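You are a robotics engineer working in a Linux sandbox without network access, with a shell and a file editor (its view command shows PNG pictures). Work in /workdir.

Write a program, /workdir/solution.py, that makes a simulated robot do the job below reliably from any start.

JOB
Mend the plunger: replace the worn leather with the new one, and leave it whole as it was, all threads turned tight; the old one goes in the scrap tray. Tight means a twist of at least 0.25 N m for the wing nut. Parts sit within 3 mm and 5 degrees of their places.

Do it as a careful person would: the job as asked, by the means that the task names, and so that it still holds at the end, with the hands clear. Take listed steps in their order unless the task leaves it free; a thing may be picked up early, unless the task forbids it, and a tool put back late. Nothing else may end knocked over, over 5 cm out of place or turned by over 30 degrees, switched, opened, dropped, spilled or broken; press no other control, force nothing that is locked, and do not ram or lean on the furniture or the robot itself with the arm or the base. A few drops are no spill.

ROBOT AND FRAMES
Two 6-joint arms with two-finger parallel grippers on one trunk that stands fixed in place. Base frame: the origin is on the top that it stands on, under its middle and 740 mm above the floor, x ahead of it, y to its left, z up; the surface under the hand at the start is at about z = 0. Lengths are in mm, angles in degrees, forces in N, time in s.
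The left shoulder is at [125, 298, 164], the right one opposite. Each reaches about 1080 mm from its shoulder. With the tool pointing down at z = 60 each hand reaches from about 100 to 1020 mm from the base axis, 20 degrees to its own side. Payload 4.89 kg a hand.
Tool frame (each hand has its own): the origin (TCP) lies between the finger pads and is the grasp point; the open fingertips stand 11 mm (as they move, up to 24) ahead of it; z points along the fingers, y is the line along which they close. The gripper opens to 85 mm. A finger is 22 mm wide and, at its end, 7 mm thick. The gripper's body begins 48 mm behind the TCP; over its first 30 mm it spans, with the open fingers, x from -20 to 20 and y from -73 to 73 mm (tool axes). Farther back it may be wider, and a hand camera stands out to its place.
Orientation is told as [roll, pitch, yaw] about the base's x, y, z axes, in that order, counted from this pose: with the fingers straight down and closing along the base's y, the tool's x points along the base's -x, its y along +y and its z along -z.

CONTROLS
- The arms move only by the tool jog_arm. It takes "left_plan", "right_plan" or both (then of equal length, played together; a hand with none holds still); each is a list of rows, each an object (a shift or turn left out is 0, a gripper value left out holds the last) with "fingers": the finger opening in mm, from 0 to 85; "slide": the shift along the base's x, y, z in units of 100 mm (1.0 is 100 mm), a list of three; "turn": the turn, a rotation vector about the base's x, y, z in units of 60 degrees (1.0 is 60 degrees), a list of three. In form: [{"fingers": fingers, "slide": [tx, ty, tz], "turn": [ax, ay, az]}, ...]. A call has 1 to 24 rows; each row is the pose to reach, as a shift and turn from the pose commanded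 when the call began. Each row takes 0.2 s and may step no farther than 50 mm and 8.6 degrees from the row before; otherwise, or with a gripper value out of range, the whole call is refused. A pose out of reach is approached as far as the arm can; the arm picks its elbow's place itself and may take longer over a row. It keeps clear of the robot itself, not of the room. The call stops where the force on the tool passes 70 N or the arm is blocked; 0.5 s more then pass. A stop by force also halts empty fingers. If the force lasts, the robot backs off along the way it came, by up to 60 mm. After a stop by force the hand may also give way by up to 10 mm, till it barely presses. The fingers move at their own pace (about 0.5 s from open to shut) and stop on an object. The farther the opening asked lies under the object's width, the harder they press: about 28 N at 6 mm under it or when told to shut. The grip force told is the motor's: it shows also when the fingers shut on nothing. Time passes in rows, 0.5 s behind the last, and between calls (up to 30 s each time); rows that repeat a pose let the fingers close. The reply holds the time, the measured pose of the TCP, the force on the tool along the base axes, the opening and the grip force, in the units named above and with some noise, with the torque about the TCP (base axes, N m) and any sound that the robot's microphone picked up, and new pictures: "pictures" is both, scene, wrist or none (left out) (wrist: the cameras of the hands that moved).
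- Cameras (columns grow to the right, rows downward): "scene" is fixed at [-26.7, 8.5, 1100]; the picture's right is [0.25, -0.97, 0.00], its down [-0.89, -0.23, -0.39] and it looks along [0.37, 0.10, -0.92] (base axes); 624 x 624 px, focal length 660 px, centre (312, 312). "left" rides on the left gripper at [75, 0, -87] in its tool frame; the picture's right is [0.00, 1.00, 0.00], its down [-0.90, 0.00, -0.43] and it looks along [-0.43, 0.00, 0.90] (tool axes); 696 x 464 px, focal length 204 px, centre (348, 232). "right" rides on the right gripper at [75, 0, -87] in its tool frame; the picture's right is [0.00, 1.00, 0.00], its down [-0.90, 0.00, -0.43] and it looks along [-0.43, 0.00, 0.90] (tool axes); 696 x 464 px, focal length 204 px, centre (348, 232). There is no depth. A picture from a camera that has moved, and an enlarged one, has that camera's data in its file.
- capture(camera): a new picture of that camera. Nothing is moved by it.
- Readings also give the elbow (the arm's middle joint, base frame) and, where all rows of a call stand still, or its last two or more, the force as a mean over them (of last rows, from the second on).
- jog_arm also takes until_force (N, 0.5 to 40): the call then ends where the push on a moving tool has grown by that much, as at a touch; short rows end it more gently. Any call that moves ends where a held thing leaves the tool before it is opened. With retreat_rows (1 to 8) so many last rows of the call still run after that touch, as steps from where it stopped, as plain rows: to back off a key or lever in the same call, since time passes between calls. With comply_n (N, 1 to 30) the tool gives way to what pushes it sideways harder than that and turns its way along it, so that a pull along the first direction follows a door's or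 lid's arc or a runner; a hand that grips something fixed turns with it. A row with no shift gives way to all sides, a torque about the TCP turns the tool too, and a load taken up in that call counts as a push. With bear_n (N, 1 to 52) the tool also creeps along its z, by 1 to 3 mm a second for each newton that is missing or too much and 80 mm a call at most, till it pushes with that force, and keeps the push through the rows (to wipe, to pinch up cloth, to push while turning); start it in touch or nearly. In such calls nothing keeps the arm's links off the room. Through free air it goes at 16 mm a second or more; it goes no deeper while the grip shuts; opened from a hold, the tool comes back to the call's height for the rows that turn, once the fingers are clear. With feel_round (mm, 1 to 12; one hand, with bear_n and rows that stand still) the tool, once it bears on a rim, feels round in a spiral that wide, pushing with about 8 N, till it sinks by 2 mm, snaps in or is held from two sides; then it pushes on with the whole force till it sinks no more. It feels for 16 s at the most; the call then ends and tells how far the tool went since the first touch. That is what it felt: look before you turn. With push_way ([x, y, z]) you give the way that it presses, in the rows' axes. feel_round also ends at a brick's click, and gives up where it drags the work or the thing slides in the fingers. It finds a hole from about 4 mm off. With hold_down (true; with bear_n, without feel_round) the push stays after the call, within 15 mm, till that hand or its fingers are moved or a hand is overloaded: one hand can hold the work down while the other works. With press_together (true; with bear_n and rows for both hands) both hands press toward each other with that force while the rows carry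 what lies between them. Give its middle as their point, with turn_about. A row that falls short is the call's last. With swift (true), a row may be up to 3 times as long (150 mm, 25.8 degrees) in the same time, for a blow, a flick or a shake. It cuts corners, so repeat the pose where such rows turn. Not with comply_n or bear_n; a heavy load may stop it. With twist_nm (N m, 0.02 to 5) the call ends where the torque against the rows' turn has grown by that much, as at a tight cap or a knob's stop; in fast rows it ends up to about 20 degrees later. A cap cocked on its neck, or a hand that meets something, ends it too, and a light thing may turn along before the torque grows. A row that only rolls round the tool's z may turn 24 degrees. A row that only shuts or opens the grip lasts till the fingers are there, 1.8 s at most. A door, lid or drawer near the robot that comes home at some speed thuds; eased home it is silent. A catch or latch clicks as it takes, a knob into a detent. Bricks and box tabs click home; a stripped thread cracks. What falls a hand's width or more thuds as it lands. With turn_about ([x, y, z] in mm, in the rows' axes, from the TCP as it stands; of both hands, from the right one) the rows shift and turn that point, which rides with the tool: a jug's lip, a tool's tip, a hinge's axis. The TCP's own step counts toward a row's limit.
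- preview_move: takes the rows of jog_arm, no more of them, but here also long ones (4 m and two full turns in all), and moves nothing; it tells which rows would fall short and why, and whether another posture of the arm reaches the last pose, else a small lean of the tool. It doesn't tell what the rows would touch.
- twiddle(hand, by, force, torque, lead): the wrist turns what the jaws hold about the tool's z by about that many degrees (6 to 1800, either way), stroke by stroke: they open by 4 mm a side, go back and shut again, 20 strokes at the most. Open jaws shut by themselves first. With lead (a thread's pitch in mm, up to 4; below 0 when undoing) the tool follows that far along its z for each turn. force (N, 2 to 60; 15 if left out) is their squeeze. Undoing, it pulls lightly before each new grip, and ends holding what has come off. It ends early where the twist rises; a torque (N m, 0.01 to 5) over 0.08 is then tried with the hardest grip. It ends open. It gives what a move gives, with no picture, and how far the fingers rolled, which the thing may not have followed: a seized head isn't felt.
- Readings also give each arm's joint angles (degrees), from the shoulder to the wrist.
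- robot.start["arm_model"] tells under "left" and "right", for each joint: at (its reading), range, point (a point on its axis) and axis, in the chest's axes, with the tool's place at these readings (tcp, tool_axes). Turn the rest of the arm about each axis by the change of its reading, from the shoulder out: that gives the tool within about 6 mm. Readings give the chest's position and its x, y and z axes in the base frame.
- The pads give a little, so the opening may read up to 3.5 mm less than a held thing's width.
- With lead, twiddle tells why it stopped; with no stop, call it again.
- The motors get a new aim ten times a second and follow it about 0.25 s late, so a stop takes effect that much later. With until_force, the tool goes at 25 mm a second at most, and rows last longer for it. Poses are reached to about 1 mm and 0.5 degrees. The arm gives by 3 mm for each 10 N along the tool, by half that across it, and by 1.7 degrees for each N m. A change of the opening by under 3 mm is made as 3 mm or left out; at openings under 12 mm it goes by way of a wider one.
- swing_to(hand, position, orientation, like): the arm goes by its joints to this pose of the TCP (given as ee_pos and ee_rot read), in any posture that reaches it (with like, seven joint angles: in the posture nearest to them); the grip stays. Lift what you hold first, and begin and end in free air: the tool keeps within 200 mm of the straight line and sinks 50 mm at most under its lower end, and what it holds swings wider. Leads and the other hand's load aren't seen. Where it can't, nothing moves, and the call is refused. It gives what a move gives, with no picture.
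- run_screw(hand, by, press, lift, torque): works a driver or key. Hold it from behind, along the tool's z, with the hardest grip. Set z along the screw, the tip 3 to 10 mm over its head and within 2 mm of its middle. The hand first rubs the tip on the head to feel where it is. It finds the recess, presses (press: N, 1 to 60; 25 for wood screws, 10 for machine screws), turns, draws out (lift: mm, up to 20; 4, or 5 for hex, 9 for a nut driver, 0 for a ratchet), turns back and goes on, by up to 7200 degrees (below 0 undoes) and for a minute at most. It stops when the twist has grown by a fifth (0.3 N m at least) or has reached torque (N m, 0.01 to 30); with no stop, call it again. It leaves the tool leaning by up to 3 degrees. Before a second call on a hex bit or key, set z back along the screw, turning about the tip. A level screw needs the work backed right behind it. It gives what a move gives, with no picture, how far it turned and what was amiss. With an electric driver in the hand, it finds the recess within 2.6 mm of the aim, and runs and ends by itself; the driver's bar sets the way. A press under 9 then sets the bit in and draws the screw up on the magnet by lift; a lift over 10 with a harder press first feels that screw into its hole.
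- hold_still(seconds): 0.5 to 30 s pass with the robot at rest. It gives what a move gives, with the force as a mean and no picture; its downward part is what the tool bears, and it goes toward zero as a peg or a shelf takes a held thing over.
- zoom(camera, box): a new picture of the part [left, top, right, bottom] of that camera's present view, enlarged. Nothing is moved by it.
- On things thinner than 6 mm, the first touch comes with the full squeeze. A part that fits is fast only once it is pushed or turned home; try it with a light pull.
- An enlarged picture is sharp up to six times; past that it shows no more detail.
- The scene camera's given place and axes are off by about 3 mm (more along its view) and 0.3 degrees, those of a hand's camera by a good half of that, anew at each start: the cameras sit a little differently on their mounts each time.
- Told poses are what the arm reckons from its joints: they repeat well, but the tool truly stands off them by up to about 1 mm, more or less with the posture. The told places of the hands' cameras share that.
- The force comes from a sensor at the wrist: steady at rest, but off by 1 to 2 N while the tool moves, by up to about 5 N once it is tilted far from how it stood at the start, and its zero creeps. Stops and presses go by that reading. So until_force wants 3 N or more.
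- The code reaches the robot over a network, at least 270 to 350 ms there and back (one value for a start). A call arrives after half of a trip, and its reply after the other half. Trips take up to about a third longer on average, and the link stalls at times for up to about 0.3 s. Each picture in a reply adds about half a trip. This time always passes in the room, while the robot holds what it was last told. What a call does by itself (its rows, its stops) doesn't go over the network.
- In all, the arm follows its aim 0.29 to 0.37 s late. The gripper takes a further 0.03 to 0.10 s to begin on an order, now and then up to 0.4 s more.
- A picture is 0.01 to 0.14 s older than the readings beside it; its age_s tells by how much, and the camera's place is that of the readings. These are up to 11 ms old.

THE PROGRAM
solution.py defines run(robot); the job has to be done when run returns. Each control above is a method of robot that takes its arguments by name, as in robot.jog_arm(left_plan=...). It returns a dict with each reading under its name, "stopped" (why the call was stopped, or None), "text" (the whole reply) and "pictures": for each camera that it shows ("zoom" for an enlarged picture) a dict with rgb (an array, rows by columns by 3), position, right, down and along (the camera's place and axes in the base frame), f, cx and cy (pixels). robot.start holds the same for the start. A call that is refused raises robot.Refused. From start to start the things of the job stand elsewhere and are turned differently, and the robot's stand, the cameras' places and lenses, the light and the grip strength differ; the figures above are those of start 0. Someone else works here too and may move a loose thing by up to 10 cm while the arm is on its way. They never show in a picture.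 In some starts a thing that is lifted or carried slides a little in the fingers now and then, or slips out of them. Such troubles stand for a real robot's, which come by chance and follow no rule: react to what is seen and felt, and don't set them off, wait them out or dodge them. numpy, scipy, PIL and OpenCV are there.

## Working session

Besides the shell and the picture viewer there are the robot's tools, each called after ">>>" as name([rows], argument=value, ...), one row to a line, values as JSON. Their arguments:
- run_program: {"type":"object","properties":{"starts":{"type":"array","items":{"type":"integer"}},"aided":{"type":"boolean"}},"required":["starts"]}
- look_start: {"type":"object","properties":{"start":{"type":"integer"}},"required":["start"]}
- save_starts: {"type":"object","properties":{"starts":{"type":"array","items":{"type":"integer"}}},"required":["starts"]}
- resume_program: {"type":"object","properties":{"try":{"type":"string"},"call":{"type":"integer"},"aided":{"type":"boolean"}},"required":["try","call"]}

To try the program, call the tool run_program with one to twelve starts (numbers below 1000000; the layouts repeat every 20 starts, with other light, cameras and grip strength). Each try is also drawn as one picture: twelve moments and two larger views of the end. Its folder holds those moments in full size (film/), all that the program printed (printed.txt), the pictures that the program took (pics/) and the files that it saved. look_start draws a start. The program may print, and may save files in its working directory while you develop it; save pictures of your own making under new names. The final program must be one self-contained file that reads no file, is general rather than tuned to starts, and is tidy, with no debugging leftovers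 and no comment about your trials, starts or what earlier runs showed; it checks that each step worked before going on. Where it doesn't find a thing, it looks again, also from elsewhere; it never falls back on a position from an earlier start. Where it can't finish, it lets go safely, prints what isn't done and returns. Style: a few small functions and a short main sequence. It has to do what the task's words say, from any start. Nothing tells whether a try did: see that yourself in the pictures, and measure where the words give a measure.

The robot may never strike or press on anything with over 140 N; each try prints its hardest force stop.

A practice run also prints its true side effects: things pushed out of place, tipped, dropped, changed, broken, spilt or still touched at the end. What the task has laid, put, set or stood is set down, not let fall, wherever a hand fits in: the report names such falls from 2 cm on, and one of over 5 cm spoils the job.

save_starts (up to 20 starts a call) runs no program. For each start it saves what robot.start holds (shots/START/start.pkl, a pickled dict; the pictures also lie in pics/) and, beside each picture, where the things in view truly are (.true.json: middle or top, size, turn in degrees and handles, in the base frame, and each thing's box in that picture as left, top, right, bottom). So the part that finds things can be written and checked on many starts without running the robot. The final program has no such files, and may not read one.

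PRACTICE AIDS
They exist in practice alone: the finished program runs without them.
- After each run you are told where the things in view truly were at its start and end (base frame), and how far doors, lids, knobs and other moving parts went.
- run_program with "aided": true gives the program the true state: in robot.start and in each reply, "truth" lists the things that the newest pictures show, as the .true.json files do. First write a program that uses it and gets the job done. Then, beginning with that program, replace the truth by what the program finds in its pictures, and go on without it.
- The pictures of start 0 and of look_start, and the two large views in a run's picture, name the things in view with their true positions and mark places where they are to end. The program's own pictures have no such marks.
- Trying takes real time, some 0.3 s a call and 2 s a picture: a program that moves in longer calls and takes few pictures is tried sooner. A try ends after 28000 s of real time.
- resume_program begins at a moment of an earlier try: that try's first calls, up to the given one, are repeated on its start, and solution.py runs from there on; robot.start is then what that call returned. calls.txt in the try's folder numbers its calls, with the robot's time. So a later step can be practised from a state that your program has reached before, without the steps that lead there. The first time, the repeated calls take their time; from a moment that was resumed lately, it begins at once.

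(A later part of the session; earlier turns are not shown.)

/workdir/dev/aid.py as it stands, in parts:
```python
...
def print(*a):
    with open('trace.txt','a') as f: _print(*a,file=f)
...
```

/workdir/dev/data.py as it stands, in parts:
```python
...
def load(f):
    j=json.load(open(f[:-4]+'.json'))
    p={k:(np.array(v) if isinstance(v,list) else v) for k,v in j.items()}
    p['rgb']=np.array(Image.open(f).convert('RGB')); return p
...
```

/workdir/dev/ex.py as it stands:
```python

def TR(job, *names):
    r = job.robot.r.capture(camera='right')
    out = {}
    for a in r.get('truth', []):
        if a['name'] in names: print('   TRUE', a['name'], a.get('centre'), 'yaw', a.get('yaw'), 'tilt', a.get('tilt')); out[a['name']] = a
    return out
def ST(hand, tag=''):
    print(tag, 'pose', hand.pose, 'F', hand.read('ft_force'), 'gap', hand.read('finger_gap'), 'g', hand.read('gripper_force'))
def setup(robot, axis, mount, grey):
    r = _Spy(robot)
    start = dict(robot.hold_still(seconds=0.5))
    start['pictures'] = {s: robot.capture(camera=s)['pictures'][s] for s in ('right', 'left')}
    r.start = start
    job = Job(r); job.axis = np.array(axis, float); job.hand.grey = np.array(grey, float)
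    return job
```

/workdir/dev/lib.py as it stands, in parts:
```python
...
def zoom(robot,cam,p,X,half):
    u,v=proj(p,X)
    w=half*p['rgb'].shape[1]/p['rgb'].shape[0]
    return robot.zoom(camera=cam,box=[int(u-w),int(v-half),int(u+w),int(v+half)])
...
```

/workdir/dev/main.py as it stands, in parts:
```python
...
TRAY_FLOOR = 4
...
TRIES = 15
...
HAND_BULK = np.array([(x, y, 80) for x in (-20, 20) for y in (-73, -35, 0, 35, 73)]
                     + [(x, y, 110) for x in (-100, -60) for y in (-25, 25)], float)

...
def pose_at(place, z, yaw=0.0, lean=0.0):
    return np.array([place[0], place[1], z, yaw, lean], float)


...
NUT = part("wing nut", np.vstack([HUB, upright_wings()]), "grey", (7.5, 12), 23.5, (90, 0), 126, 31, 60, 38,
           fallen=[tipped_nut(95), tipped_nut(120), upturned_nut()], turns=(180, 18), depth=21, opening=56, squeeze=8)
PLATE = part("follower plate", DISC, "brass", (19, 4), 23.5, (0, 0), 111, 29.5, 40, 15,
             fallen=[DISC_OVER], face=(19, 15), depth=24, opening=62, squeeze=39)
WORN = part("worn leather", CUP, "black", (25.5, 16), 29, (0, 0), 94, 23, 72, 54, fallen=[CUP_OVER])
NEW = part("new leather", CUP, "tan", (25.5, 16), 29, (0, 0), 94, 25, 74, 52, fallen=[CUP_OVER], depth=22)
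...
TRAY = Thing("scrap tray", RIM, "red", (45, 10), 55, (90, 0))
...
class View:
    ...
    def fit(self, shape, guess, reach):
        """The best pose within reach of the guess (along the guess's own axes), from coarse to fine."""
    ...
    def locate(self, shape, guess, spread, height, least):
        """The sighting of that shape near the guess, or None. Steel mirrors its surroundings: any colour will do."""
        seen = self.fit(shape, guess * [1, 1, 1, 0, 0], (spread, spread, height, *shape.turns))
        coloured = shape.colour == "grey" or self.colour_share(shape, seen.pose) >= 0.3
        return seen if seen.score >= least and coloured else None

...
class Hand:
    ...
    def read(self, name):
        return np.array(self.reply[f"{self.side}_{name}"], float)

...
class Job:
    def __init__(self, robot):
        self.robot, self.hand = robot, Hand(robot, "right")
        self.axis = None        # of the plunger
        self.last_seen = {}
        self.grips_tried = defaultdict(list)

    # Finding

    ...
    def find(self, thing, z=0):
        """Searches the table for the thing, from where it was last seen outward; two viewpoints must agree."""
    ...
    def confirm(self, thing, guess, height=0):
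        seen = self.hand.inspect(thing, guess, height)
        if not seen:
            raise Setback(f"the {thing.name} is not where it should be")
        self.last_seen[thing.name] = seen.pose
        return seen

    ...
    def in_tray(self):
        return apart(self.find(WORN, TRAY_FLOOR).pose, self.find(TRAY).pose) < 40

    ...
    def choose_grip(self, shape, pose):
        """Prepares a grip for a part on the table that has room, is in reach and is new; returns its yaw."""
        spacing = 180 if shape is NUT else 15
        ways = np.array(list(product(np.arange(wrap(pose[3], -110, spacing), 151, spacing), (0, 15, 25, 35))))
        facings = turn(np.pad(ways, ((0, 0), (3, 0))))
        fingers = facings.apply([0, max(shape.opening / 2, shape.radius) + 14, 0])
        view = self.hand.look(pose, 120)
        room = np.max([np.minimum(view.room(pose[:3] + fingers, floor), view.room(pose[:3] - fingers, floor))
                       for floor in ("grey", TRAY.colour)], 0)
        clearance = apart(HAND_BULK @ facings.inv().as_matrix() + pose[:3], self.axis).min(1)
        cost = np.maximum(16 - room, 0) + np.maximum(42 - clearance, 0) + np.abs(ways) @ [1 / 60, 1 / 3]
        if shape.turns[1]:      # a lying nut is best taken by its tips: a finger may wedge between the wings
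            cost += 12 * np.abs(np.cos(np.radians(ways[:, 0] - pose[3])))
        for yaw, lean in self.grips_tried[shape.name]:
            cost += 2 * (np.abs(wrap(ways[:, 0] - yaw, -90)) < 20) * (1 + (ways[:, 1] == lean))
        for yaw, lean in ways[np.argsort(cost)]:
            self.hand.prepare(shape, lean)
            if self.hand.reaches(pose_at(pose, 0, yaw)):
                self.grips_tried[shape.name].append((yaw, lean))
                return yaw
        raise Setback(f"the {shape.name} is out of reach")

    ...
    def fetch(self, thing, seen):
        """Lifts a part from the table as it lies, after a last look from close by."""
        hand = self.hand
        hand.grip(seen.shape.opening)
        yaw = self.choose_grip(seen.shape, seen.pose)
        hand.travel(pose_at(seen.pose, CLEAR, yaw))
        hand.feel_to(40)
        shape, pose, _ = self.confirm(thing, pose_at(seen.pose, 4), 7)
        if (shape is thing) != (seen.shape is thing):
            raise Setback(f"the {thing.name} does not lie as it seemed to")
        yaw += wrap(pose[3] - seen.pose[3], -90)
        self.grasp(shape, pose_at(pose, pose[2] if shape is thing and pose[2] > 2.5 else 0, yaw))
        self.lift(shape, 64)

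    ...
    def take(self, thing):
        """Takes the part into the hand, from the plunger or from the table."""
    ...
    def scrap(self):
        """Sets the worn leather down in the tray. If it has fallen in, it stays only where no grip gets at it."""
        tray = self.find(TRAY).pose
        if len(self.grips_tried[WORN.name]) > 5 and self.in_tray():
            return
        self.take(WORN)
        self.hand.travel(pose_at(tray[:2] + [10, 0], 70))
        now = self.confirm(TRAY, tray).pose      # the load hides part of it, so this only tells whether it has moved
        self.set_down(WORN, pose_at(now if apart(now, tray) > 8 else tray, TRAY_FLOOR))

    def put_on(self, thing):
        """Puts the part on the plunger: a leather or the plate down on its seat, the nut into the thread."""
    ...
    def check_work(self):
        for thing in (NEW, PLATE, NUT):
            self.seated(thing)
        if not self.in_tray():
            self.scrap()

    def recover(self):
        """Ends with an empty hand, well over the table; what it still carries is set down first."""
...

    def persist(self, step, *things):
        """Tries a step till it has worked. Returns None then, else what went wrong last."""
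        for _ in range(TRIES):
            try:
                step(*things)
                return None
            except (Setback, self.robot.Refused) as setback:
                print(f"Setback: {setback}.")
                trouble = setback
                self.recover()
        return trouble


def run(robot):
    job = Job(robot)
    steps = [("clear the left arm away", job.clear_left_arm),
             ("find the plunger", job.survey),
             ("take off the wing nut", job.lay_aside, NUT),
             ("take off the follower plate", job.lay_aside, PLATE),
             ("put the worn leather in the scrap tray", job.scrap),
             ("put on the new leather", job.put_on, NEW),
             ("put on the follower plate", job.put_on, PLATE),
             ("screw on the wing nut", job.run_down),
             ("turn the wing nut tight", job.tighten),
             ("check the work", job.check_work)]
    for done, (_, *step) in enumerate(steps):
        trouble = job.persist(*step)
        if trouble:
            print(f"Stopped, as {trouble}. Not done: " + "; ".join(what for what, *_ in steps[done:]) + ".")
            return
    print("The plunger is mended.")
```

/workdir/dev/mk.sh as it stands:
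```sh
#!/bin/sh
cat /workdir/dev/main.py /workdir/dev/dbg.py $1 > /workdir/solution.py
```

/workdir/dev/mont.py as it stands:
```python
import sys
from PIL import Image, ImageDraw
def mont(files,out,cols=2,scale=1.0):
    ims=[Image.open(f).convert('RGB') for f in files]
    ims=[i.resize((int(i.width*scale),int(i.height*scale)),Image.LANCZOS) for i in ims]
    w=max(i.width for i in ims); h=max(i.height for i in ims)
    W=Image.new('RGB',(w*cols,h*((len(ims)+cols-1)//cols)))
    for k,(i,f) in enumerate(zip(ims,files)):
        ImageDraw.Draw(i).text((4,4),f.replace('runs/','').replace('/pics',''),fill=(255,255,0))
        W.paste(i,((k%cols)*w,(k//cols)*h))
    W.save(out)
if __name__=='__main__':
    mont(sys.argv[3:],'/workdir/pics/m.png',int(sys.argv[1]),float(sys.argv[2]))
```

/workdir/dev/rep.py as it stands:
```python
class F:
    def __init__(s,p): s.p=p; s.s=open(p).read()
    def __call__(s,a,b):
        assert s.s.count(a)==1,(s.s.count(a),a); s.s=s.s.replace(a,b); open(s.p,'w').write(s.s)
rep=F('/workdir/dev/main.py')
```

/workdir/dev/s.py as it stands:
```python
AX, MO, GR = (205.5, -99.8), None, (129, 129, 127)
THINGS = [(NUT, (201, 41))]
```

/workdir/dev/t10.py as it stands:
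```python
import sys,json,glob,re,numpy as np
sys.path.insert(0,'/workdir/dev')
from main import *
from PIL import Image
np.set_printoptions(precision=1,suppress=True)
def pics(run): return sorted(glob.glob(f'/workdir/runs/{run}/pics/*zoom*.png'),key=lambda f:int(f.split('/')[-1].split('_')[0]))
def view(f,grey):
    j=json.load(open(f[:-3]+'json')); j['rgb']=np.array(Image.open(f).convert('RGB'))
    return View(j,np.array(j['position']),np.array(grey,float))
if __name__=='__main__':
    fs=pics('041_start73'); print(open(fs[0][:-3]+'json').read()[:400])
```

View /workdir/pics/m.png

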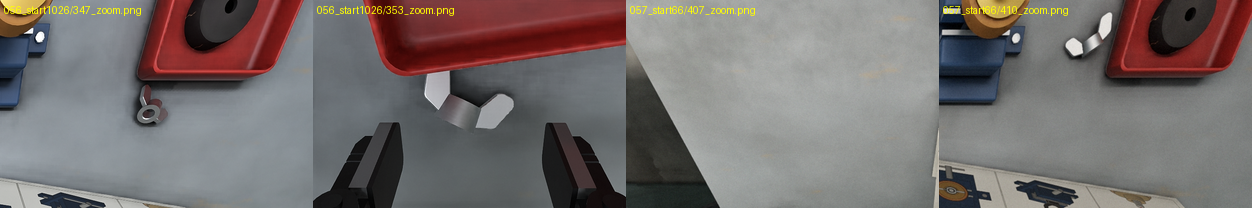

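```bash
cd /workdir/dev; cat > t12.py <<'E'
from t10 import *
fs=pics('056_start1026'); g=(131,136,142)
print([l[:110] for l in open('/workdir/runs/056_start1026/trace.txt') if ' pic3 ' in l])
for i in (6,24):
    v=view(fs[i-1],g)
    for sh in NUT.fallen[:2]:
        for yaw in (51,-129):
            s=v.fit(sh,pose_at((265,102),0,yaw),(6,6,0,20,8)); print(i,yaw,s.pose,round(float(s.score),2))
fs=pics('055_start1026')
for i in (58,67,75,83,92,101,109,117,125,134,142):
    v=view(fs[i],g)
    a=max((v.fit(sh,pose_at((265,102),4,0),(11.7,11.7,7,180,18)) for sh in NUT.fallen[:2]),key=lambda s:s.score)
    b=max((v.fit(sh,pose_at((265,102),0,0),(11.7,11.7,0,180,18)) for sh in NUT.fallen[:2]),key=lambda s:s.score)
    c=max((v.fit(sh,pose_at((265,102),0,y),(6,6,0,20,8)) for sh in NUT.fallen[:2] for y in (51,-129)),key=lambda s:s.score)
    print(i,*[f"{s.pose} {s.score:.2f} |" for s in (a,b,c)])
E
python3 t12.py
```

```text
['7 pic3 SEE wing nut [257.7 107.7   0.  -31.9  -0. ] s=0.28 c=0.75 true [265.0, 102.0, 8.0] 52.0 tilt 120\n', '7 pic3 SEE wing nut (fallen) [252.1 113.1   0.  -93.1  11.5] s=0.33 c=0.58 true [265.0, 102.0, 8.0] 52.0 tilt ', '7 pic3 SEE wing nut (fallen) [265.5 106.4   0.   50.9   1.5] s=0.68 c=0.75 true [265.0, 102.0, 8.0] 52.0 tilt ', '7 pic3 SEE wing nut (fallen) [ 257.9  100.8    0.  -123.3   19.2] s=0.35 c=0.58 true [265.0, 102.0, 8.0] 52.0 ']
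6 51 [265.5 104.8   0.   63.5  -6.1] 0.29
6 -129 [ 264.   103.     0.  -129.9   -3.9] 0.27
6 51 [265.2 105.9   0.   51.4   0.7] 0.6
6 -129 [ 263.3  107.4    0.  -128.3   -2.6] 0.3
24 51 [261.4 107.7   0.   52.3   2. ] 0.31
24 -129 [ 263.3  101.2    0.  -136.2  -13.4] 0.25
24 51 [264.7 104.7   0.   51.    2.4] 0.71
24 -129 [ 260.9  108.8    0.  -129.4   -2.8] 0.31
58 [279.9  92.9   4.1  70.5  11.4] 0.60 | [277.9  94.1   0.   75.1  -2.1] 0.33 | [ 270.4  103.3    0.  -153.8   13.6] 0.22 |
67 [ 257.7   98.3   -6.6 -144.3  -25.7] 0.35 | [264.9 104.9   0.   52.3  -0.3] 0.69 | [264.9 104.9   0.   52.5  -0.4] 0.69 |
75 [255.5 106.1  11.3  36.7 -44.3] 0.39 | [261.7 107.1   0.   51.7   0.3] 0.71 | [261.7 107.1   0.   51.7   0.2] 0.71 |
83 [264.6 106.    1.5  55.7  -8.6] 0.61 | [264.8 104.6   0.   50.3   3.8] 0.64 | [264.8 104.6   0.   50.4   3.9] 0.64 |
92 [264.9 104.7  -0.9  51.4   0.5] 0.73 | [264.6 104.7   0.   51.2   1.8] 0.73 | [264.6 104.7   0.   51.2   1.7] 0.73 |
101 [255.7 104.1  12.7  35.7 -43.8] 0.40 | [261.7 107.    0.   51.7   0.3] 0.69 | [261.7 107.    0.   51.9   0.4] 0.69 |
109 [261.3 107.5  -3.   51.4   0.5] 0.73 | [262.2 107.2   0.   51.2   0. ] 0.70 | [262.2 107.2   0.   51.2   0.2] 0.70 |
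117 [ 253.2  100.4    3.5 -154.3  -35.7] 0.35 | [264.5 104.6   0.   50.3   3.8] 0.70 | [264.5 104.6   0.   50.3   3.9] 0.70 |
125 [264.4 104.8  -0.7  51.    2.4] 0.73 | [264.3 104.9   0.   51.2   1.5] 0.74 | [264.4 104.9   0.   51.    1.7] 0.74 |
134 [265.  104.9  -1.5  51.9  -1. ] 0.75 | [264.3 104.8   0.   50.9   1.8] 0.71 | [264.3 104.8   0.   50.8   2. ] 0.71 |
142 [251.1  96.5  12.7 116.7  35.2] 0.33 | [261.6 107.1   0.   51.7   0.3] 0.69 | [261.6 107.1   0.   51.7   0.4] 0.69 |
```

```bash
cd /workdir; python3 - <<'E'
import sys; sys.path.insert(0,'dev')
from rep import *
rep('''        seen = self.fit(shape, guess * [1, 1, 1, 0, 0], (spread, spread, height, *shape.turns))
''','''        height = 0 if shape.turns[1] else height        # searching all five ways at once would be too coarse
        seen = self.fit(shape, guess * [1, 1, 1, 0, 0], (spread, spread, height, *shape.turns))
''')
rep('self.confirm(thing, pose_at(seen.pose, 4), 7)','self.confirm(thing, pose_at(seen.pose, 0), 10)')
rep('cost += 2 * (np.abs(wrap','cost += 3 * (np.abs(wrap')
E
cp dev/main.py solution.py; awk 'length>120' solution.py; python3 -c "exec(open('solution.py').read(),{})"; diff dev/main_v5.py solution.py | grep -c '^[<>]'
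```

```text
37
```

>>> run_program(starts=[2006,2113,2205,2307,2402,2516,2609,2717,2800,2914,3001,3118])

```text
start 2006: the program ran to its end; ended at 1122 s after 557 calls; force stops 0; side effects: none; picture: runs/058_start2006/film.png
truly, at the start (base frame, mm): follower plate middle [205.0, -100.0, 119.0], turned -90.0 degrees; wing nut middle [205.0, -100.0, 138.0], turned -90.0 degrees; worn leather middle [205.0, -100.0, 103.0], turned -90.0 degrees; leaflet middle [447.0, 11.0, 133.0], turned -98.0 degrees; grease tin middle [640.0, -580.0, 25.0], turned -90.0 degrees
truly, at the end (base frame, mm): new leather middle [205.0, -100.0, 103.0], turned -126.0 degrees; follower plate middle [205.0, -100.0, 119.0], turned -89.0 degrees; wing nut middle [205.0, -100.0, 139.0], turned 62.0 degrees; worn leather middle [184.0, 139.0, 13.0], turned -91.0 degrees; scrap top [185.0, 140.0, 4.0], turned -90.0 degrees; leaflet middle [447.0, 11.0, 133.0], turned -98.0 degrees; scrap tray middle [185.0, 140.0, 14.0], turned -90.0 degrees
Setback: the new leather is not where it should be.
Setback: a part slipped out of the fingers.
Setback: the wing nut is not in the fingers as it should be.
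Setback: the wing nut is not in the fingers as it should be.
The plunger is mended.

start 2113: the program ran to its end; ended at 841 s after 430 calls; force stops 0; side effects: none; picture: runs/058_start2113/film.png
truly, at the start (base frame, mm): new leather middle [144.0, -223.0, 9.0], turned 84.0 degrees; follower plate middle [155.0, 0.0, 119.0], turned -90.0 degrees; wing nut middle [155.0, 0.0, 138.0], turned -90.0 degrees; worn leather middle [155.0, 0.0, 103.0], turned -90.0 degrees; scrap top [135.0, 240.0, 4.0], turned -90.0 degrees; leaflet middle [419.0, 124.0, 133.0], turned -71.0 degrees; grease tin middle [590.0, -480.0, 25.0], turned -90.0 degrees
truly, at the end (base frame, mm): new leather middle [155.0, 0.0, 103.0], turned 85.0 degrees; follower plate middle [155.0, 0.0, 119.0], turned -94.0 degrees; wing nut middle [155.0, 0.0, 139.0], turned 63.0 degrees; worn leather middle [134.0, 239.0, 13.0], turned -96.0 degrees; scrap top [135.0, 240.0, 4.0], turned -90.0 degrees; leaflet middle [419.0, 124.0, 133.0], turned -71.0 degrees; scrap tray middle [135.0, 240.0, 14.0], turned -90.0 degrees
Setback: a part slipped out of the fingers.
The plunger is mended.

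start 2205: the program ran to its end; ended at 832 s after 442 calls; force stops 0; side effects: none; picture: runs/058_start2205/film.png
truly, at the start (base frame, mm): new leather middle [135.0, -258.0, 9.0], turned -35.0 degrees; follower plate middle [205.0, -100.0, 119.0], turned -90.0 degrees; wing nut middle [205.0, -100.0, 138.0], turned -90.0 degrees; worn leather middle [205.0, -100.0, 103.0], turned -90.0 degrees; scrap top [185.0, 140.0, 4.0], turned -90.0 degrees; leaflet middle [504.0, -230.0, 133.0], turned -100.0 degrees; grease tin middle [640.0, -580.0, 25.0], turned -90.0 degrees
truly, at the end (base frame, mm): new leather middle [205.0, -100.0, 103.0], turned -35.0 degrees; follower plate middle [205.0, -100.0, 119.0], turned -91.0 degrees; wing nut middle [205.0, -100.0, 139.0], turned 50.0 degrees; worn leather middle [184.0, 140.0, 13.0], turned -91.0 degrees; scrap top [185.0, 140.0, 4.0], turned -90.0 degrees; scrap tray middle [185.0, 140.0, 14.0], turned -90.0 degrees
The plunger is mended.

start 2307: the program ran to its end; ended at 1035 s after 469 calls; force stops 0; side effects: none; picture: runs/058_start2307/film.png
truly, at the start (base frame, mm): new leather middle [63.0, -152.0, 9.0], turned -51.0 degrees; follower plate middle [305.0, -100.0, 119.0], turned -90.0 degrees; wing nut middle [305.0, -100.0, 138.0], turned -90.0 degrees; worn leather middle [305.0, -100.0, 103.0], turned -90.0 degrees; scrap top [285.0, 140.0, 4.0], turned -90.0 degrees; leaflet middle [595.0, -107.0, 133.0], turned -74.0 degrees
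truly, at the end (base frame, mm): new leather middle [305.0, -100.0, 103.0], turned -51.0 degrees; follower plate middle [306.0, -100.0, 119.0], turned -90.0 degrees; wing nut middle [305.0, -100.0, 139.0], turned 62.0 degrees; worn leather middle [298.0, 134.0, 13.0], turned -90.0 degrees; scrap top [285.0, 140.0, 4.0], turned -90.0 degrees; scrap tray middle [285.0, 140.0, 14.0], turned -90.0 degrees; leaflet middle [595.0, -107.0, 133.0], turned -74.0 degrees
Setback: a part slipped out of the fingers.
Setback: a part slipped out of the fingers.
Setback: the wing nut is not in the fingers as it should be.
The plunger is mended.

start 2402: the program ran to its end; ended at 753 s after 373 calls; force stops 0; side effects: none; picture: runs/058_start2402/film.png
truly, at the start (base frame, mm): new leather middle [321.0, -54.0, 9.0], turned 50.0 degrees; follower plate middle [205.0, 0.0, 119.0], turned -90.0 degrees; wing nut middle [205.0, 0.0, 138.0], turned -90.0 degrees; worn leather middle [205.0, 0.0, 103.0], turned -90.0 degrees; scrap top [185.0, 240.0, 4.0], turned -90.0 degrees; leaflet middle [540.0, -28.0, 133.0], turned -77.0 degrees
truly, at the end (base frame, mm): new leather middle [206.0, 0.0, 103.0], turned 50.0 degrees; follower plate middle [205.0, 0.0, 119.0], turned -84.0 degrees; wing nut middle [205.0, 0.0, 139.0], turned 64.0 degrees; worn leather middle [185.0, 240.0, 13.0], turned -84.0 degrees; scrap top [185.0, 240.0, 4.0], turned -90.0 degrees; scrap tray middle [185.0, 240.0, 14.0], turned -90.0 degrees
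The plunger is mended.

start 2516: the program ran to its end; ended at 898 s after 430 calls; force stops 0; side effects: none; picture: runs/058_start2516/film.png
truly, at the start (base frame, mm): new leather middle [148.0, -38.0, 9.0], turned -30.0 degrees; follower plate middle [255.0, 0.0, 119.0], turned -90.0 degrees; wing nut middle [255.0, 0.0, 138.0], turned -90.0 degrees; worn leather middle [255.0, 0.0, 103.0], turned -90.0 degrees; scrap top [235.0, 240.0, 4.0], turned -90.0 degrees; leaflet middle [558.0, 6.0, 133.0], turned -76.0 degrees
truly, at the end (base frame, mm): new leather middle [256.0, 1.0, 103.0], turned -56.0 degrees; follower plate middle [255.0, 1.0, 119.0], turned -90.0 degrees; wing nut middle [255.0, 0.0, 139.0], turned 53.0 degrees; worn leather middle [236.0, 240.0, 13.0], turned -90.0 degrees; scrap top [235.0, 240.0, 4.0], turned -90.0 degrees; scrap tray middle [235.0, 240.0, 14.0], turned -90.0 degrees; leaflet middle [558.0, 6.0, 133.0], turned -76.0 degrees
Setback: the wing nut is not in the fingers as it should be.
The plunger is mended.

start 2609: the program ran to its end; ended at 795 s after 399 calls; force stops 0; side effects: none; picture: runs/058_start2609/film.png
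truly, at the start (base frame, mm): new leather middle [291.0, -221.0, 9.0], turned -139.0 degrees; follower plate middle [255.0, -100.0, 119.0], turned -90.0 degrees; wing nut middle [255.0, -100.0, 138.0], turned -90.0 degrees; worn leather middle [255.0, -100.0, 103.0], turned -90.0 degrees; scrap top [235.0, 140.0, 4.0], turned -90.0 degrees; leaflet middle [587.0, -57.0, 133.0], turned -81.0 degrees; grease tin middle [690.0, -580.0, 25.0], turned -90.0 degrees
truly, at the end (base frame, mm): new leather middle [255.0, -100.0, 103.0], turned -139.0 degrees; follower plate middle [255.0, -100.0, 119.0], turned -90.0 degrees; wing nut middle [255.0, -100.0, 139.0], turned 52.0 degrees; worn leather middle [235.0, 140.0, 13.0], turned -90.0 degrees; scrap top [235.0, 140.0, 4.0], turned -90.0 degrees; scrap tray middle [235.0, 140.0, 14.0], turned -90.0 degrees; leaflet middle [587.0, -57.0, 133.0], turned -81.0 degrees
The plunger is mended.

start 2717: the program ran to its end; ended at 784 s after 379 calls; force stops 0; side effects: none; picture: runs/058_start2717/film.png
truly, at the start (base frame, mm): new leather middle [103.0, -200.0, 9.0], turned 142.0 degrees; follower plate middle [205.0, 0.0, 119.0], turned -90.0 degrees; wing nut middle [205.0, 0.0, 138.0], turned -90.0 degrees; worn leather middle [205.0, 0.0, 103.0], turned -90.0 degrees; scrap top [185.0, 240.0, 4.0], turned -90.0 degrees; leaflet middle [416.0, 72.0, 133.0], turned -75.0 degrees; grease tin middle [640.0, -480.0, 25.0], turned -90.0 degrees
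truly, at the end (base frame, mm): new leather middle [206.0, 0.0, 103.0], turned 143.0 degrees; follower plate middle [205.0, 1.0, 119.0], turned -90.0 degrees; wing nut middle [205.0, 0.0, 139.0], turned 72.0 degrees; worn leather middle [186.0, 241.0, 13.0], turned -90.0 degrees; scrap top [185.0, 240.0, 4.0], turned -90.0 degrees; scrap tray middle [185.0, 240.0, 14.0], turned -90.0 degrees; leaflet middle [416.0, 72.0, 133.0], turned -75.0 degrees
The plunger is mended.

start 2800: the program ran to its end; ended at 1522 s after 782 calls; force stops 0; side effects: none; picture: runs/058_start2800/film.png
truly, at the start (base frame, mm): new leather middle [378.0, -57.0, 9.0], turned -79.0 degrees; follower plate middle [255.0, 50.0, 119.0], turned -90.0 degrees; wing nut middle [255.0, 50.0, 138.0], turned -90.0 degrees; worn leather middle [255.0, 50.0, 103.0], turned -90.0 degrees; scrap top [235.0, 290.0, 4.0], turned -90.0 degrees; leaflet middle [591.0, -67.0, 133.0], turned -85.0 degrees; scrap tray middle [235.0, 290.0, 14.0], turned -90.0 degrees
truly, at the end (base frame, mm): new leather middle [256.0, 50.0, 103.0], turned -77.0 degrees; follower plate middle [292.0, 175.0, 8.0], turned -177.0 degrees; wing nut middle [255.0, 50.0, 138.0], turned 90.0 degrees; worn leather middle [234.0, 291.0, 13.0], turned -90.0 degrees; scrap top [235.0, 290.0, 4.0], turned -90.0 degrees; scrap tray middle [235.0, 290.0, 14.0], turned -90.0 degrees; leaflet middle [591.0, -67.0, 133.0], turned -85.0 degrees
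Setback: a part slipped out of the fingers.
Setback: a part slipped out of the fingers.
Setback: something is in the way of the fingers at the wing nut.
Setback: something is in the way of the fingers at the wing nut.
Setback: something is in the way of the fingers at the wing nut.
Setback: something is in the way of the fingers at the wing nut.
Setback: something is in the way of the hand.
Setback: something is in the way of the fingers at the wing nut.
Setback: something is in the way of the hand.
Setback: the follower plate is not in its place.
Setback: the follower plate is not in its place.
Setback: the follower plate is not in its place.
Setback: the follower plate is not in its place.
Setback: the follower plate is not in its place.
Setback: the follower plate is not in its place.
Setback: the follower plate is not in its place.
Setback: the follower plate is not in its place.
Setback: the follower plate is not in its place.
Setback: the follower plate is not in its place.
Setback: the follower plate is not in its place.
Setback: the follower plate is not in its place.
Setback: the follower plate is not in its place.
Setback: the follower plate is not in its place.
Setback: the follower plate is not in its place.
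Stopped, as the follower plate is not in its place. Not done: check the work.

start 2914: the program ran to its end; ended at 800 s after 374 calls; force stops 0; side effects: none; picture: runs/058_start2914/film.png
truly, at the start (base frame, mm): new leather middle [222.0, -186.0, 9.0], turned -121.0 degrees; follower plate middle [305.0, -100.0, 119.0], turned -90.0 degrees; wing nut middle [305.0, -100.0, 138.0], turned -90.0 degrees; worn leather middle [305.0, -100.0, 103.0], turned -90.0 degrees; scrap top [285.0, 140.0, 4.0], turned -90.0 degrees; leaflet middle [563.0, -186.0, 133.0], turned -73.0 degrees; scrap tray middle [285.0, 140.0, 14.0], turned -90.0 degrees
truly, at the end (base frame, mm): new leather middle [305.0, -100.0, 103.0], turned -121.0 degrees; follower plate middle [305.0, -100.0, 119.0], turned -90.0 degrees; wing nut middle [305.0, -100.0, 139.0], turned 68.0 degrees; worn leather middle [284.0, 140.0, 13.0], turned -89.0 degrees; scrap top [285.0, 140.0, 4.0], turned -90.0 degrees; scrap tray middle [285.0, 140.0, 14.0], turned -90.0 degrees
The plunger is mended.

start 3001: the program ran to its end; ended at 834 s after 396 calls; force stops 0; side effects: none; picture: runs/058_start3001/film.png
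truly, at the start (base frame, mm): new leather middle [165.0, -63.0, 9.0], turned 173.0 degrees; follower plate middle [305.0, -50.0, 119.0], turned -90.0 degrees; wing nut middle [305.0, -50.0, 138.0], turned -90.0 degrees; worn leather middle [305.0, -50.0, 103.0], turned -90.0 degrees; scrap top [285.0, 190.0, 4.0], turned -90.0 degrees; leaflet middle [545.0, -35.0, 133.0], turned -102.0 degrees; scrap tray middle [285.0, 190.0, 14.0], turned -90.0 degrees
truly, at the end (base frame, mm): new leather middle [306.0, -50.0, 103.0], turned 172.0 degrees; follower plate middle [305.0, -49.0, 119.0], turned -84.0 degrees; wing nut middle [305.0, -50.0, 139.0], turned 56.0 degrees; worn leather middle [287.0, 191.0, 13.0], turned -90.0 degrees; scrap top [285.0, 190.0, 4.0], turned -90.0 degrees; scrap tray middle [285.0, 190.0, 14.0], turned -90.0 degrees; leaflet middle [545.0, -35.0, 133.0], turned -102.0 degrees
Setback: a part slipped out of the fingers.
The plunger is mended.

start 3118: the program ran to its end; ended at 742 s after 370 calls; force stops 0; side effects: none; picture: runs/058_start3118/film.png
truly, at the start (base frame, mm): new leather middle [251.0, -188.0, 9.0], turned 124.0 degrees; follower plate middle [255.0, -50.0, 119.0], turned -90.0 degrees; wing nut middle [255.0, -50.0, 138.0], turned -90.0 degrees; worn leather middle [255.0, -50.0, 103.0], turned -90.0 degrees; scrap top [235.0, 190.0, 4.0], turned -90.0 degrees; leaflet middle [444.0, 81.0, 133.0], turned -88.0 degrees
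truly, at the end (base frame, mm): new leather middle [256.0, -50.0, 103.0], turned 124.0 degrees; follower plate middle [256.0, -50.0, 119.0], turned -90.0 degrees; wing nut middle [255.0, -50.0, 139.0], turned 67.0 degrees; worn leather middle [236.0, 190.0, 13.0], turned -90.0 degrees; scrap top [235.0, 190.0, 4.0], turned -90.0 degrees; leaflet middle [444.0, 81.0, 133.0], turned -88.0 degrees; scrap tray middle [235.0, 190.0, 14.0], turned -90.0 degrees
The plunger is mended.
```

```bash
cd /workdir; cp dev/main.py dev/main_v6.py; python3 - <<'E'
import glob,json
import numpy as np
R='runs/058_start2800'
fs=sorted(glob.glob(R+'/pics/*zoom*.json'),key=lambda f:int(f.split('/')[-1].split('_')[0]))
L=[l.split() for l in open(R+'/calls.txt')]
zc=[l[0] for l in L if l[3]=='zoom']
sel=[];last=None
for i,f in enumerate(fs):
    j=json.load(open(f)); p=[round(x) for x in j['position']]
    if 38<i<150 and p[2]<300 and (last is None or np.abs(np.subtract(p,last)).max()>3):
        r=j['right']; print(f"{i}/{zc[i]}:{p} y{round(np.degrees(np.arctan2(-r[0],r[1])))}",end='; '); sel.append(f[:-4]+'png')
    last=p
open('/tmp/l','w').write(' '.join(sel[:30]))
E
python3 dev/mont.py 6 0.3 $(cat /tmp/l)
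```

```text
41/201:[300, -55, 152] y0; 42/210:[178, 51, 270] y0; 43/212:[179, 52, 258] y0; 44/218:[178, 51, 275] y0; 51/235:[208, -88, 156] y0; 52/248:[178, 51, 275] y0; 53/250:[178, 51, 265] y0; 54/256:[178, 51, 275] y0; 62/275:[259, -84, 148] y85; 63/284:[178, 51, 275] y0; 70/302:[259, -84, 148] y86; 71/311:[179, 51, 275] y0; 78/330:[298, -77, 149] y116; 79/340:[178, 50, 275] y0; 86/360:[260, -84, 149] y86; 87/368:[178, 50, 275] y0; 94/392:[178, 52, 276] y0; 101/411:[298, -76, 148] y116; 102/419:[178, 51, 275] y1; 109/437:[260, -85, 148] y86; 114/479:[179, 50, 275] y0; 
```

View /workdir/pics/m.png

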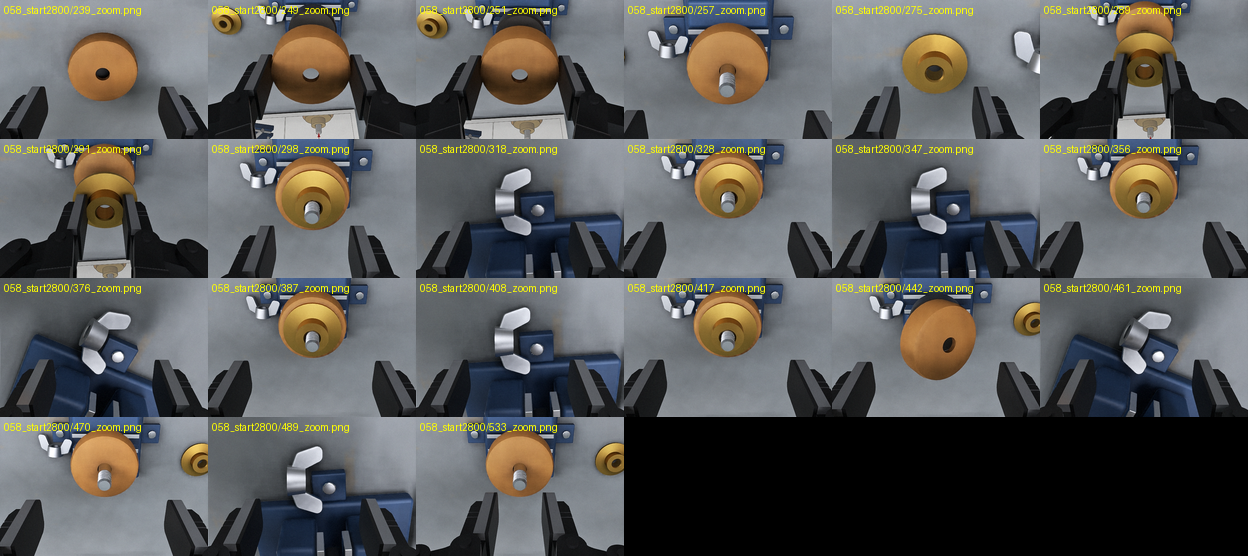

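```bash
cd /workdir; python3 - <<'E'
import sys; sys.path.insert(0,'dev')
from rep import *
rep('''                     + [(x, y, 110) for x in (-100, -60) for y in (-25, 25)], float)''','''                     + [(x, y, 110) for x in (-100, -65, -30, 30) for y in (-30, 0, 30)], float)''')
rep('np.maximum(16 - room, 0) + np.maximum(42 - clearance, 0) +','np.maximum(16 - room, 0) + 10 * np.maximum(42 - clearance, 0) +')
rep('''        self.grips_tried = defaultdict(list)
''','''        self.grips_tried = defaultdict(list)
        self.scrapped = False
''')
rep('''        if len(self.grips_tried[WORN.name]) > 5 and self.in_tray():
''','''        if (self.scrapped or len(self.grips_tried[WORN.name]) > 5) and self.in_tray():
''')
rep('''            return
        self.take(WORN)
''','''            return
        self.scrapped = False
        self.take(WORN)
''')
rep('''> 8 else tray, TRAY_FLOOR))
''','''> 8 else tray, TRAY_FLOOR))
        self.scrapped = True
''')
rep('''        if not self.in_tray():
            self.scrap()
''','''        self.scrap()
''')
s=rep.s; a=s.index('    def persist(self')
rep(s[a:],'''    def persist(self, step, *things):
        """Tries a step again and again; True once it has worked."""
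        for _ in range(TRIES):
            try:
                step(*things)
                return True
            except (Setback, self.robot.Refused) as setback:
                print(f"Setback: {setback}.")
                self.recover()
        return False

    def work_through(self, steps):
        """Does the steps in their order, as far as it can; returns the names of those that are left."""
        for done, (_, *step) in enumerate(steps):
            if not self.persist(*step):
                return [name for name, *_ in steps[done:]]
        return []


def run(robot):
    job = Job(robot)
    setup = [("clear the left arm away", job.clear_left_arm),
             ("find the plunger", job.survey)]
    repair = [("take off the wing nut", job.lay_aside, NUT),
              ("take off the follower plate", job.lay_aside, PLATE),
              ("put the worn leather in the scrap tray", job.scrap),
              ("put on the new leather", job.put_on, NEW),
              ("put on the follower plate", job.put_on, PLATE),
              ("screw on the wing nut", job.run_down),
              ("turn the wing nut tight", job.tighten),
              ("check the work", job.check_work)]
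    left = job.work_through(setup + repair)
    if 0 < len(left) <= len(repair):        # a mishap may have undone an earlier step
        left = job.work_through(repair)
    print(f"Not done: {'; '.join(left)}." if left else "The plunger is mended.")
''')
rep('''        tray = self.find(TRAY).pose
        if (self.scrapped or len(self.grips_tried[WORN.name]) > 5) and self.in_tray():
            return
        self.scrapped = False
''','''        if (self.scrapped or len(self.grips_tried[WORN.name]) > 5) and self.in_tray():
            return
        self.scrapped = False
        tray = self.find(TRAY).pose
''')
E
cat > dev/e11.py <<'E'
def run(robot):
    job = setup(robot, AX, None, GR); job.scrapped = True
    job.last_seen.update({NUT.name: np.array([257., -10]), PLATE.name: np.array([292., 175]), WORN.name: np.array([235., 290]), TRAY.name: np.array([235., 290])})
    repair = [("take off the wing nut", job.lay_aside, NUT), ("take off the follower plate", job.lay_aside, PLATE), ("scrap", job.scrap),
              ("put on the new leather", job.put_on, NEW), ("put on the follower plate", job.put_on, PLATE), ("screw on the wing nut", job.run_down),
              ("turn the wing nut tight", job.tighten), ("check the work", job.check_work)]
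    print(job.work_through(repair[FROM:]), np.round(job.grips_tried[NUT.name]).tolist())
E
python3 - <<'E'
from PIL import Image; import numpy as np, glob
f=sorted(glob.glob('/workdir/runs/058_start2800/pics/*zoom.png'),key=lambda f:int(f.split('/')[-1].split('_')[0]))[0]
g=tuple(np.median(np.array(Image.open(f).convert('RGB')).reshape(-1,3),0).tolist())
open('/workdir/dev/s.py','w').write(f"AX, GR, FROM = (255, 50), {g}, 5\n")
E
sed -i 's/_init(s, m); _w(.SETBACK., m); print(.*$/_init(s, m); _w("SETBACK", m)/' dev/dbg.py; grep -n "_sinit" dev/dbg.py; awk 'length>120' dev/main.py; sh dev/mk.sh "dev/ex.py dev/s.py dev/e11.py"
```

```text
37:def _sinit(s, m): _init(s, m); _w("SETBACK", m)
38:Setback.__init__ = _sinit
```

>>> resume_program(try="058_start2800", call=256, aided=true)

```text
start 2800: the program ran to its end; ended at 1392 s after 441 calls; force stops 0; side effects: none; picture: runs/059_start2800/film.png
truly, at the start (base frame, mm): new leather middle [378.0, -57.0, 9.0], turned -79.0 degrees; follower plate middle [255.0, 50.0, 119.0], turned -90.0 degrees; wing nut middle [255.0, 50.0, 138.0], turned -90.0 degrees; worn leather middle [255.0, 50.0, 103.0], turned -90.0 degrees; scrap top [235.0, 290.0, 4.0], turned -90.0 degrees; leaflet middle [591.0, -67.0, 133.0], turned -85.0 degrees; scrap tray middle [235.0, 290.0, 14.0], turned -90.0 degrees
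truly, at the end (base frame, mm): new leather middle [255.0, 50.0, 103.0], turned -79.0 degrees; follower plate middle [255.0, 51.0, 119.0], turned -91.0 degrees; wing nut middle [260.0, -13.0, 15.0], turned 106.0 degrees; worn leather middle [234.0, 291.0, 13.0], turned -90.0 degrees; scrap top [235.0, 290.0, 4.0], turned -90.0 degrees; leaflet middle [591.0, -67.0, 133.0], turned -85.0 degrees; scrap tray middle [235.0, 290.0, 14.0], turned -90.0 degrees
Setback: something is in the way of the hand.
Setback: the wing nut is not where it should be.
Setback: the wing nut is not where it should be.
Setback: the wing nut is not where it should be.
Setback: the wing nut is not where it should be.
Setback: the wing nut is not where it should be.
Setback: the wing nut is not where it should be.
Setback: the wing nut is not where it should be.
Setback: the wing nut is not where it should be.
Setback: the wing nut is not where it should be.
Setback: the wing nut is not where it should be.
Setback: the wing nut is not where it should be.
Setback: the wing nut is not where it should be.
Setback: the wing nut is not where it should be.
Setback: the wing nut is not where it should be.
['screw on the wing nut', 'turn the wing nut tight', 'check the work'] [[-95.0, 35.0], [-91.0, 35.0], [-91.0, 35.0], [-91.0, 35.0], [-91.0, 35.0], [-91.0, 35.0], [-91.0, 35.0], [-92.0, 35.0], [-91.0, 35.0], [-92.0, 35.0], [-91.0, 35.0], [-91.0, 35.0], [-90.0, 35.0], [-92.0, 35.0], [-61.0, 35.0]]
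```

```bash
cd /workdir; sed -i 's/, 5$/, 0/' dev/s.py; sh dev/mk.sh "dev/ex.py dev/s.py dev/e11.py"
```

```text
(no output)
```

>>> resume_program(try="058_start2800", call=782, aided=true)

```text
start 2800: the program ran to its end; ended at 2615 s after 629 calls; force stops 3, the hardest at 123 N; side effects: none; picture: runs/060_start2800/film.png
truly, at the start (base frame, mm): new leather middle [378.0, -57.0, 9.0], turned -79.0 degrees; follower plate middle [255.0, 50.0, 119.0], turned -90.0 degrees; wing nut middle [255.0, 50.0, 138.0], turned -90.0 degrees; worn leather middle [255.0, 50.0, 103.0], turned -90.0 degrees; scrap top [235.0, 290.0, 4.0], turned -90.0 degrees; leaflet middle [591.0, -67.0, 133.0], turned -85.0 degrees; scrap tray middle [235.0, 290.0, 14.0], turned -90.0 degrees
truly, at the end (base frame, mm): new leather middle [255.0, 50.0, 103.0], turned -63.0 degrees; follower plate middle [255.0, 51.0, 119.0], turned -179.0 degrees; wing nut middle [255.0, 50.0, 147.0], turned -78.0 degrees; worn leather middle [234.0, 291.0, 13.0], turned -90.0 degrees; scrap top [235.0, 290.0, 4.0], turned -90.0 degrees; leaflet middle [724.0, -40.0, 133.0], turned -65.0 degrees
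Setback: the follower plate does not go onto the stud.
Setback: a part slipped out of the fingers.
Setback: a part slipped out of the fingers.
Setback: the wing nut does not sit on the plunger.
Setback: the wing nut is not where it should be.
Setback: something is in the way of the hand.
Setback: the right arm did not get where it was sent.
Setback: the right arm did not get where it was sent.
Setback: the right arm did not get where it was sent.
Setback: the right arm did not get where it was sent.
Setback: the right arm did not get where it was sent.
Setback: the right arm did not get where it was sent.
Setback: the right arm did not get where it was sent.
Setback: the right arm did not get where it was sent.
Setback: the right arm did not get where it was sent.
Setback: the right arm did not get where it was sent.
Setback: the right arm did not get where it was sent.
Setback: the right arm did not get where it was sent.
['screw on the wing nut', 'turn the wing nut tight', 'check the work'] [[102.0, 0.0], [7.0, 0.0], [-18.0, 0.0], [58.0, 0.0], [29.0, 0.0], [61.0, 0.0], [89.0, 0.0], [-44.0, 0.0], [35.0, 0.0], [59.0, 0.0], [-75.0, 15.0], [-106.0, 15.0], [6.0, 0.0], [29.0, 0.0], [-77.0, 0.0]]
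```

```bash
cd /workdir; cp dev/main_v6.py solution.py
```

```text
(no output)
```

```bash
cd /workdir; cmp dev/main_v6.py solution.py && echo "solution == v6"; wc -l solution.py dev/main.py; ls runs | tail -5; diff dev/main_v6.py dev/main.py
```

```text
solution == v6
  770 solution.py
  776 dev/main.py
 1546 total
058_start2914
058_start3001
058_start3118
059_start2800
060_start2800
30c30
<                      + [(x, y, 110) for x in (-100, -60) for y in (-25, 25)], float)
---
>                      + [(x, y, 110) for x in (-100, -65, -30, 30) for y in (-30, 0, 30)], float)
390a391
>         self.scrapped = False
455c456
<         cost = np.maximum(16 - room, 0) + np.maximum(42 - clearance, 0) + np.abs(ways) @ [1 / 60, 1 / 3]
---
>         cost = np.maximum(16 - room, 0) + 10 * np.maximum(42 - clearance, 0) + np.abs(ways) @ [1 / 60, 1 / 3]
661,662c662
<         tray = self.find(TRAY).pose
<         if len(self.grips_tried[WORN.name]) > 5 and self.in_tray():
---
>         if (self.scrapped or len(self.grips_tried[WORN.name]) > 5) and self.in_tray():
663a664,665
>         self.scrapped = False
>         tray = self.find(TRAY).pose
667a670
>         self.scrapped = True
724,725c727
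<         if not self.in_tray():
<             self.scrap()
---
>         self.scrap()
741c743
<         """Tries a step till it has worked. Returns None then, else what went wrong last."""
---
>         """Tries a step again and again; True once it has worked."""
745c747
<                 return None
---
>                 return True
748d749
<                 trouble = setback
750c751,758
<         return trouble
---
>         return False
> 
>     def work_through(self, steps):
>         """Does the steps in their order, as far as it can; returns the names of those that are left."""
>         for done, (_, *step) in enumerate(steps):
>             if not self.persist(*step):
>                 return [name for name, *_ in steps[done:]]
>         return []
755,770c763,776
<     steps = [("clear the left arm away", job.clear_left_arm),
<              ("find the plunger", job.survey),
<              ("take off the wing nut", job.lay_aside, NUT),
<              ("take off the follower plate", job.lay_aside, PLATE),
<              ("put the worn leather in the scrap tray", job.scrap),
<              ("put on the new leather", job.put_on, NEW),
<              ("put on the follower plate", job.put_on, PLATE),
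<              ("screw on the wing nut", job.run_down),
<              ("turn the wing nut tight", job.tighten),
<              ("check the work", job.check_work)]
<     for done, (_, *step) in enumerate(steps):
<         trouble = job.persist(*step)
<         if trouble:
<             print(f"Stopped, as {trouble}. Not done: " + "; ".join(what for what, *_ in steps[done:]) + ".")
<             return
<     print("The plunger is mended.")
---
>     setup = [("clear the left arm away", job.clear_left_arm),
>              ("find the plunger", job.survey)]
>     repair = [("take off the wing nut", job.lay_aside, NUT),
>               ("take off the follower plate", job.lay_aside, PLATE),
>               ("put the worn leather in the scrap tray", job.scrap),
>               ("put on the new leather", job.put_on, NEW),
>               ("put on the follower plate", job.put_on, PLATE),
>               ("screw on the wing nut", job.run_down),
>               ("turn the wing nut tight", job.tighten),
>               ("check the work", job.check_work)]
>     left = job.work_through(setup + repair)
>     if 0 < len(left) <= len(repair):        # a mishap may have undone an earlier step
>         left = job.work_through(repair)
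>     print(f"Not done: {'; '.join(left)}." if left else "The plunger is mended.")
```

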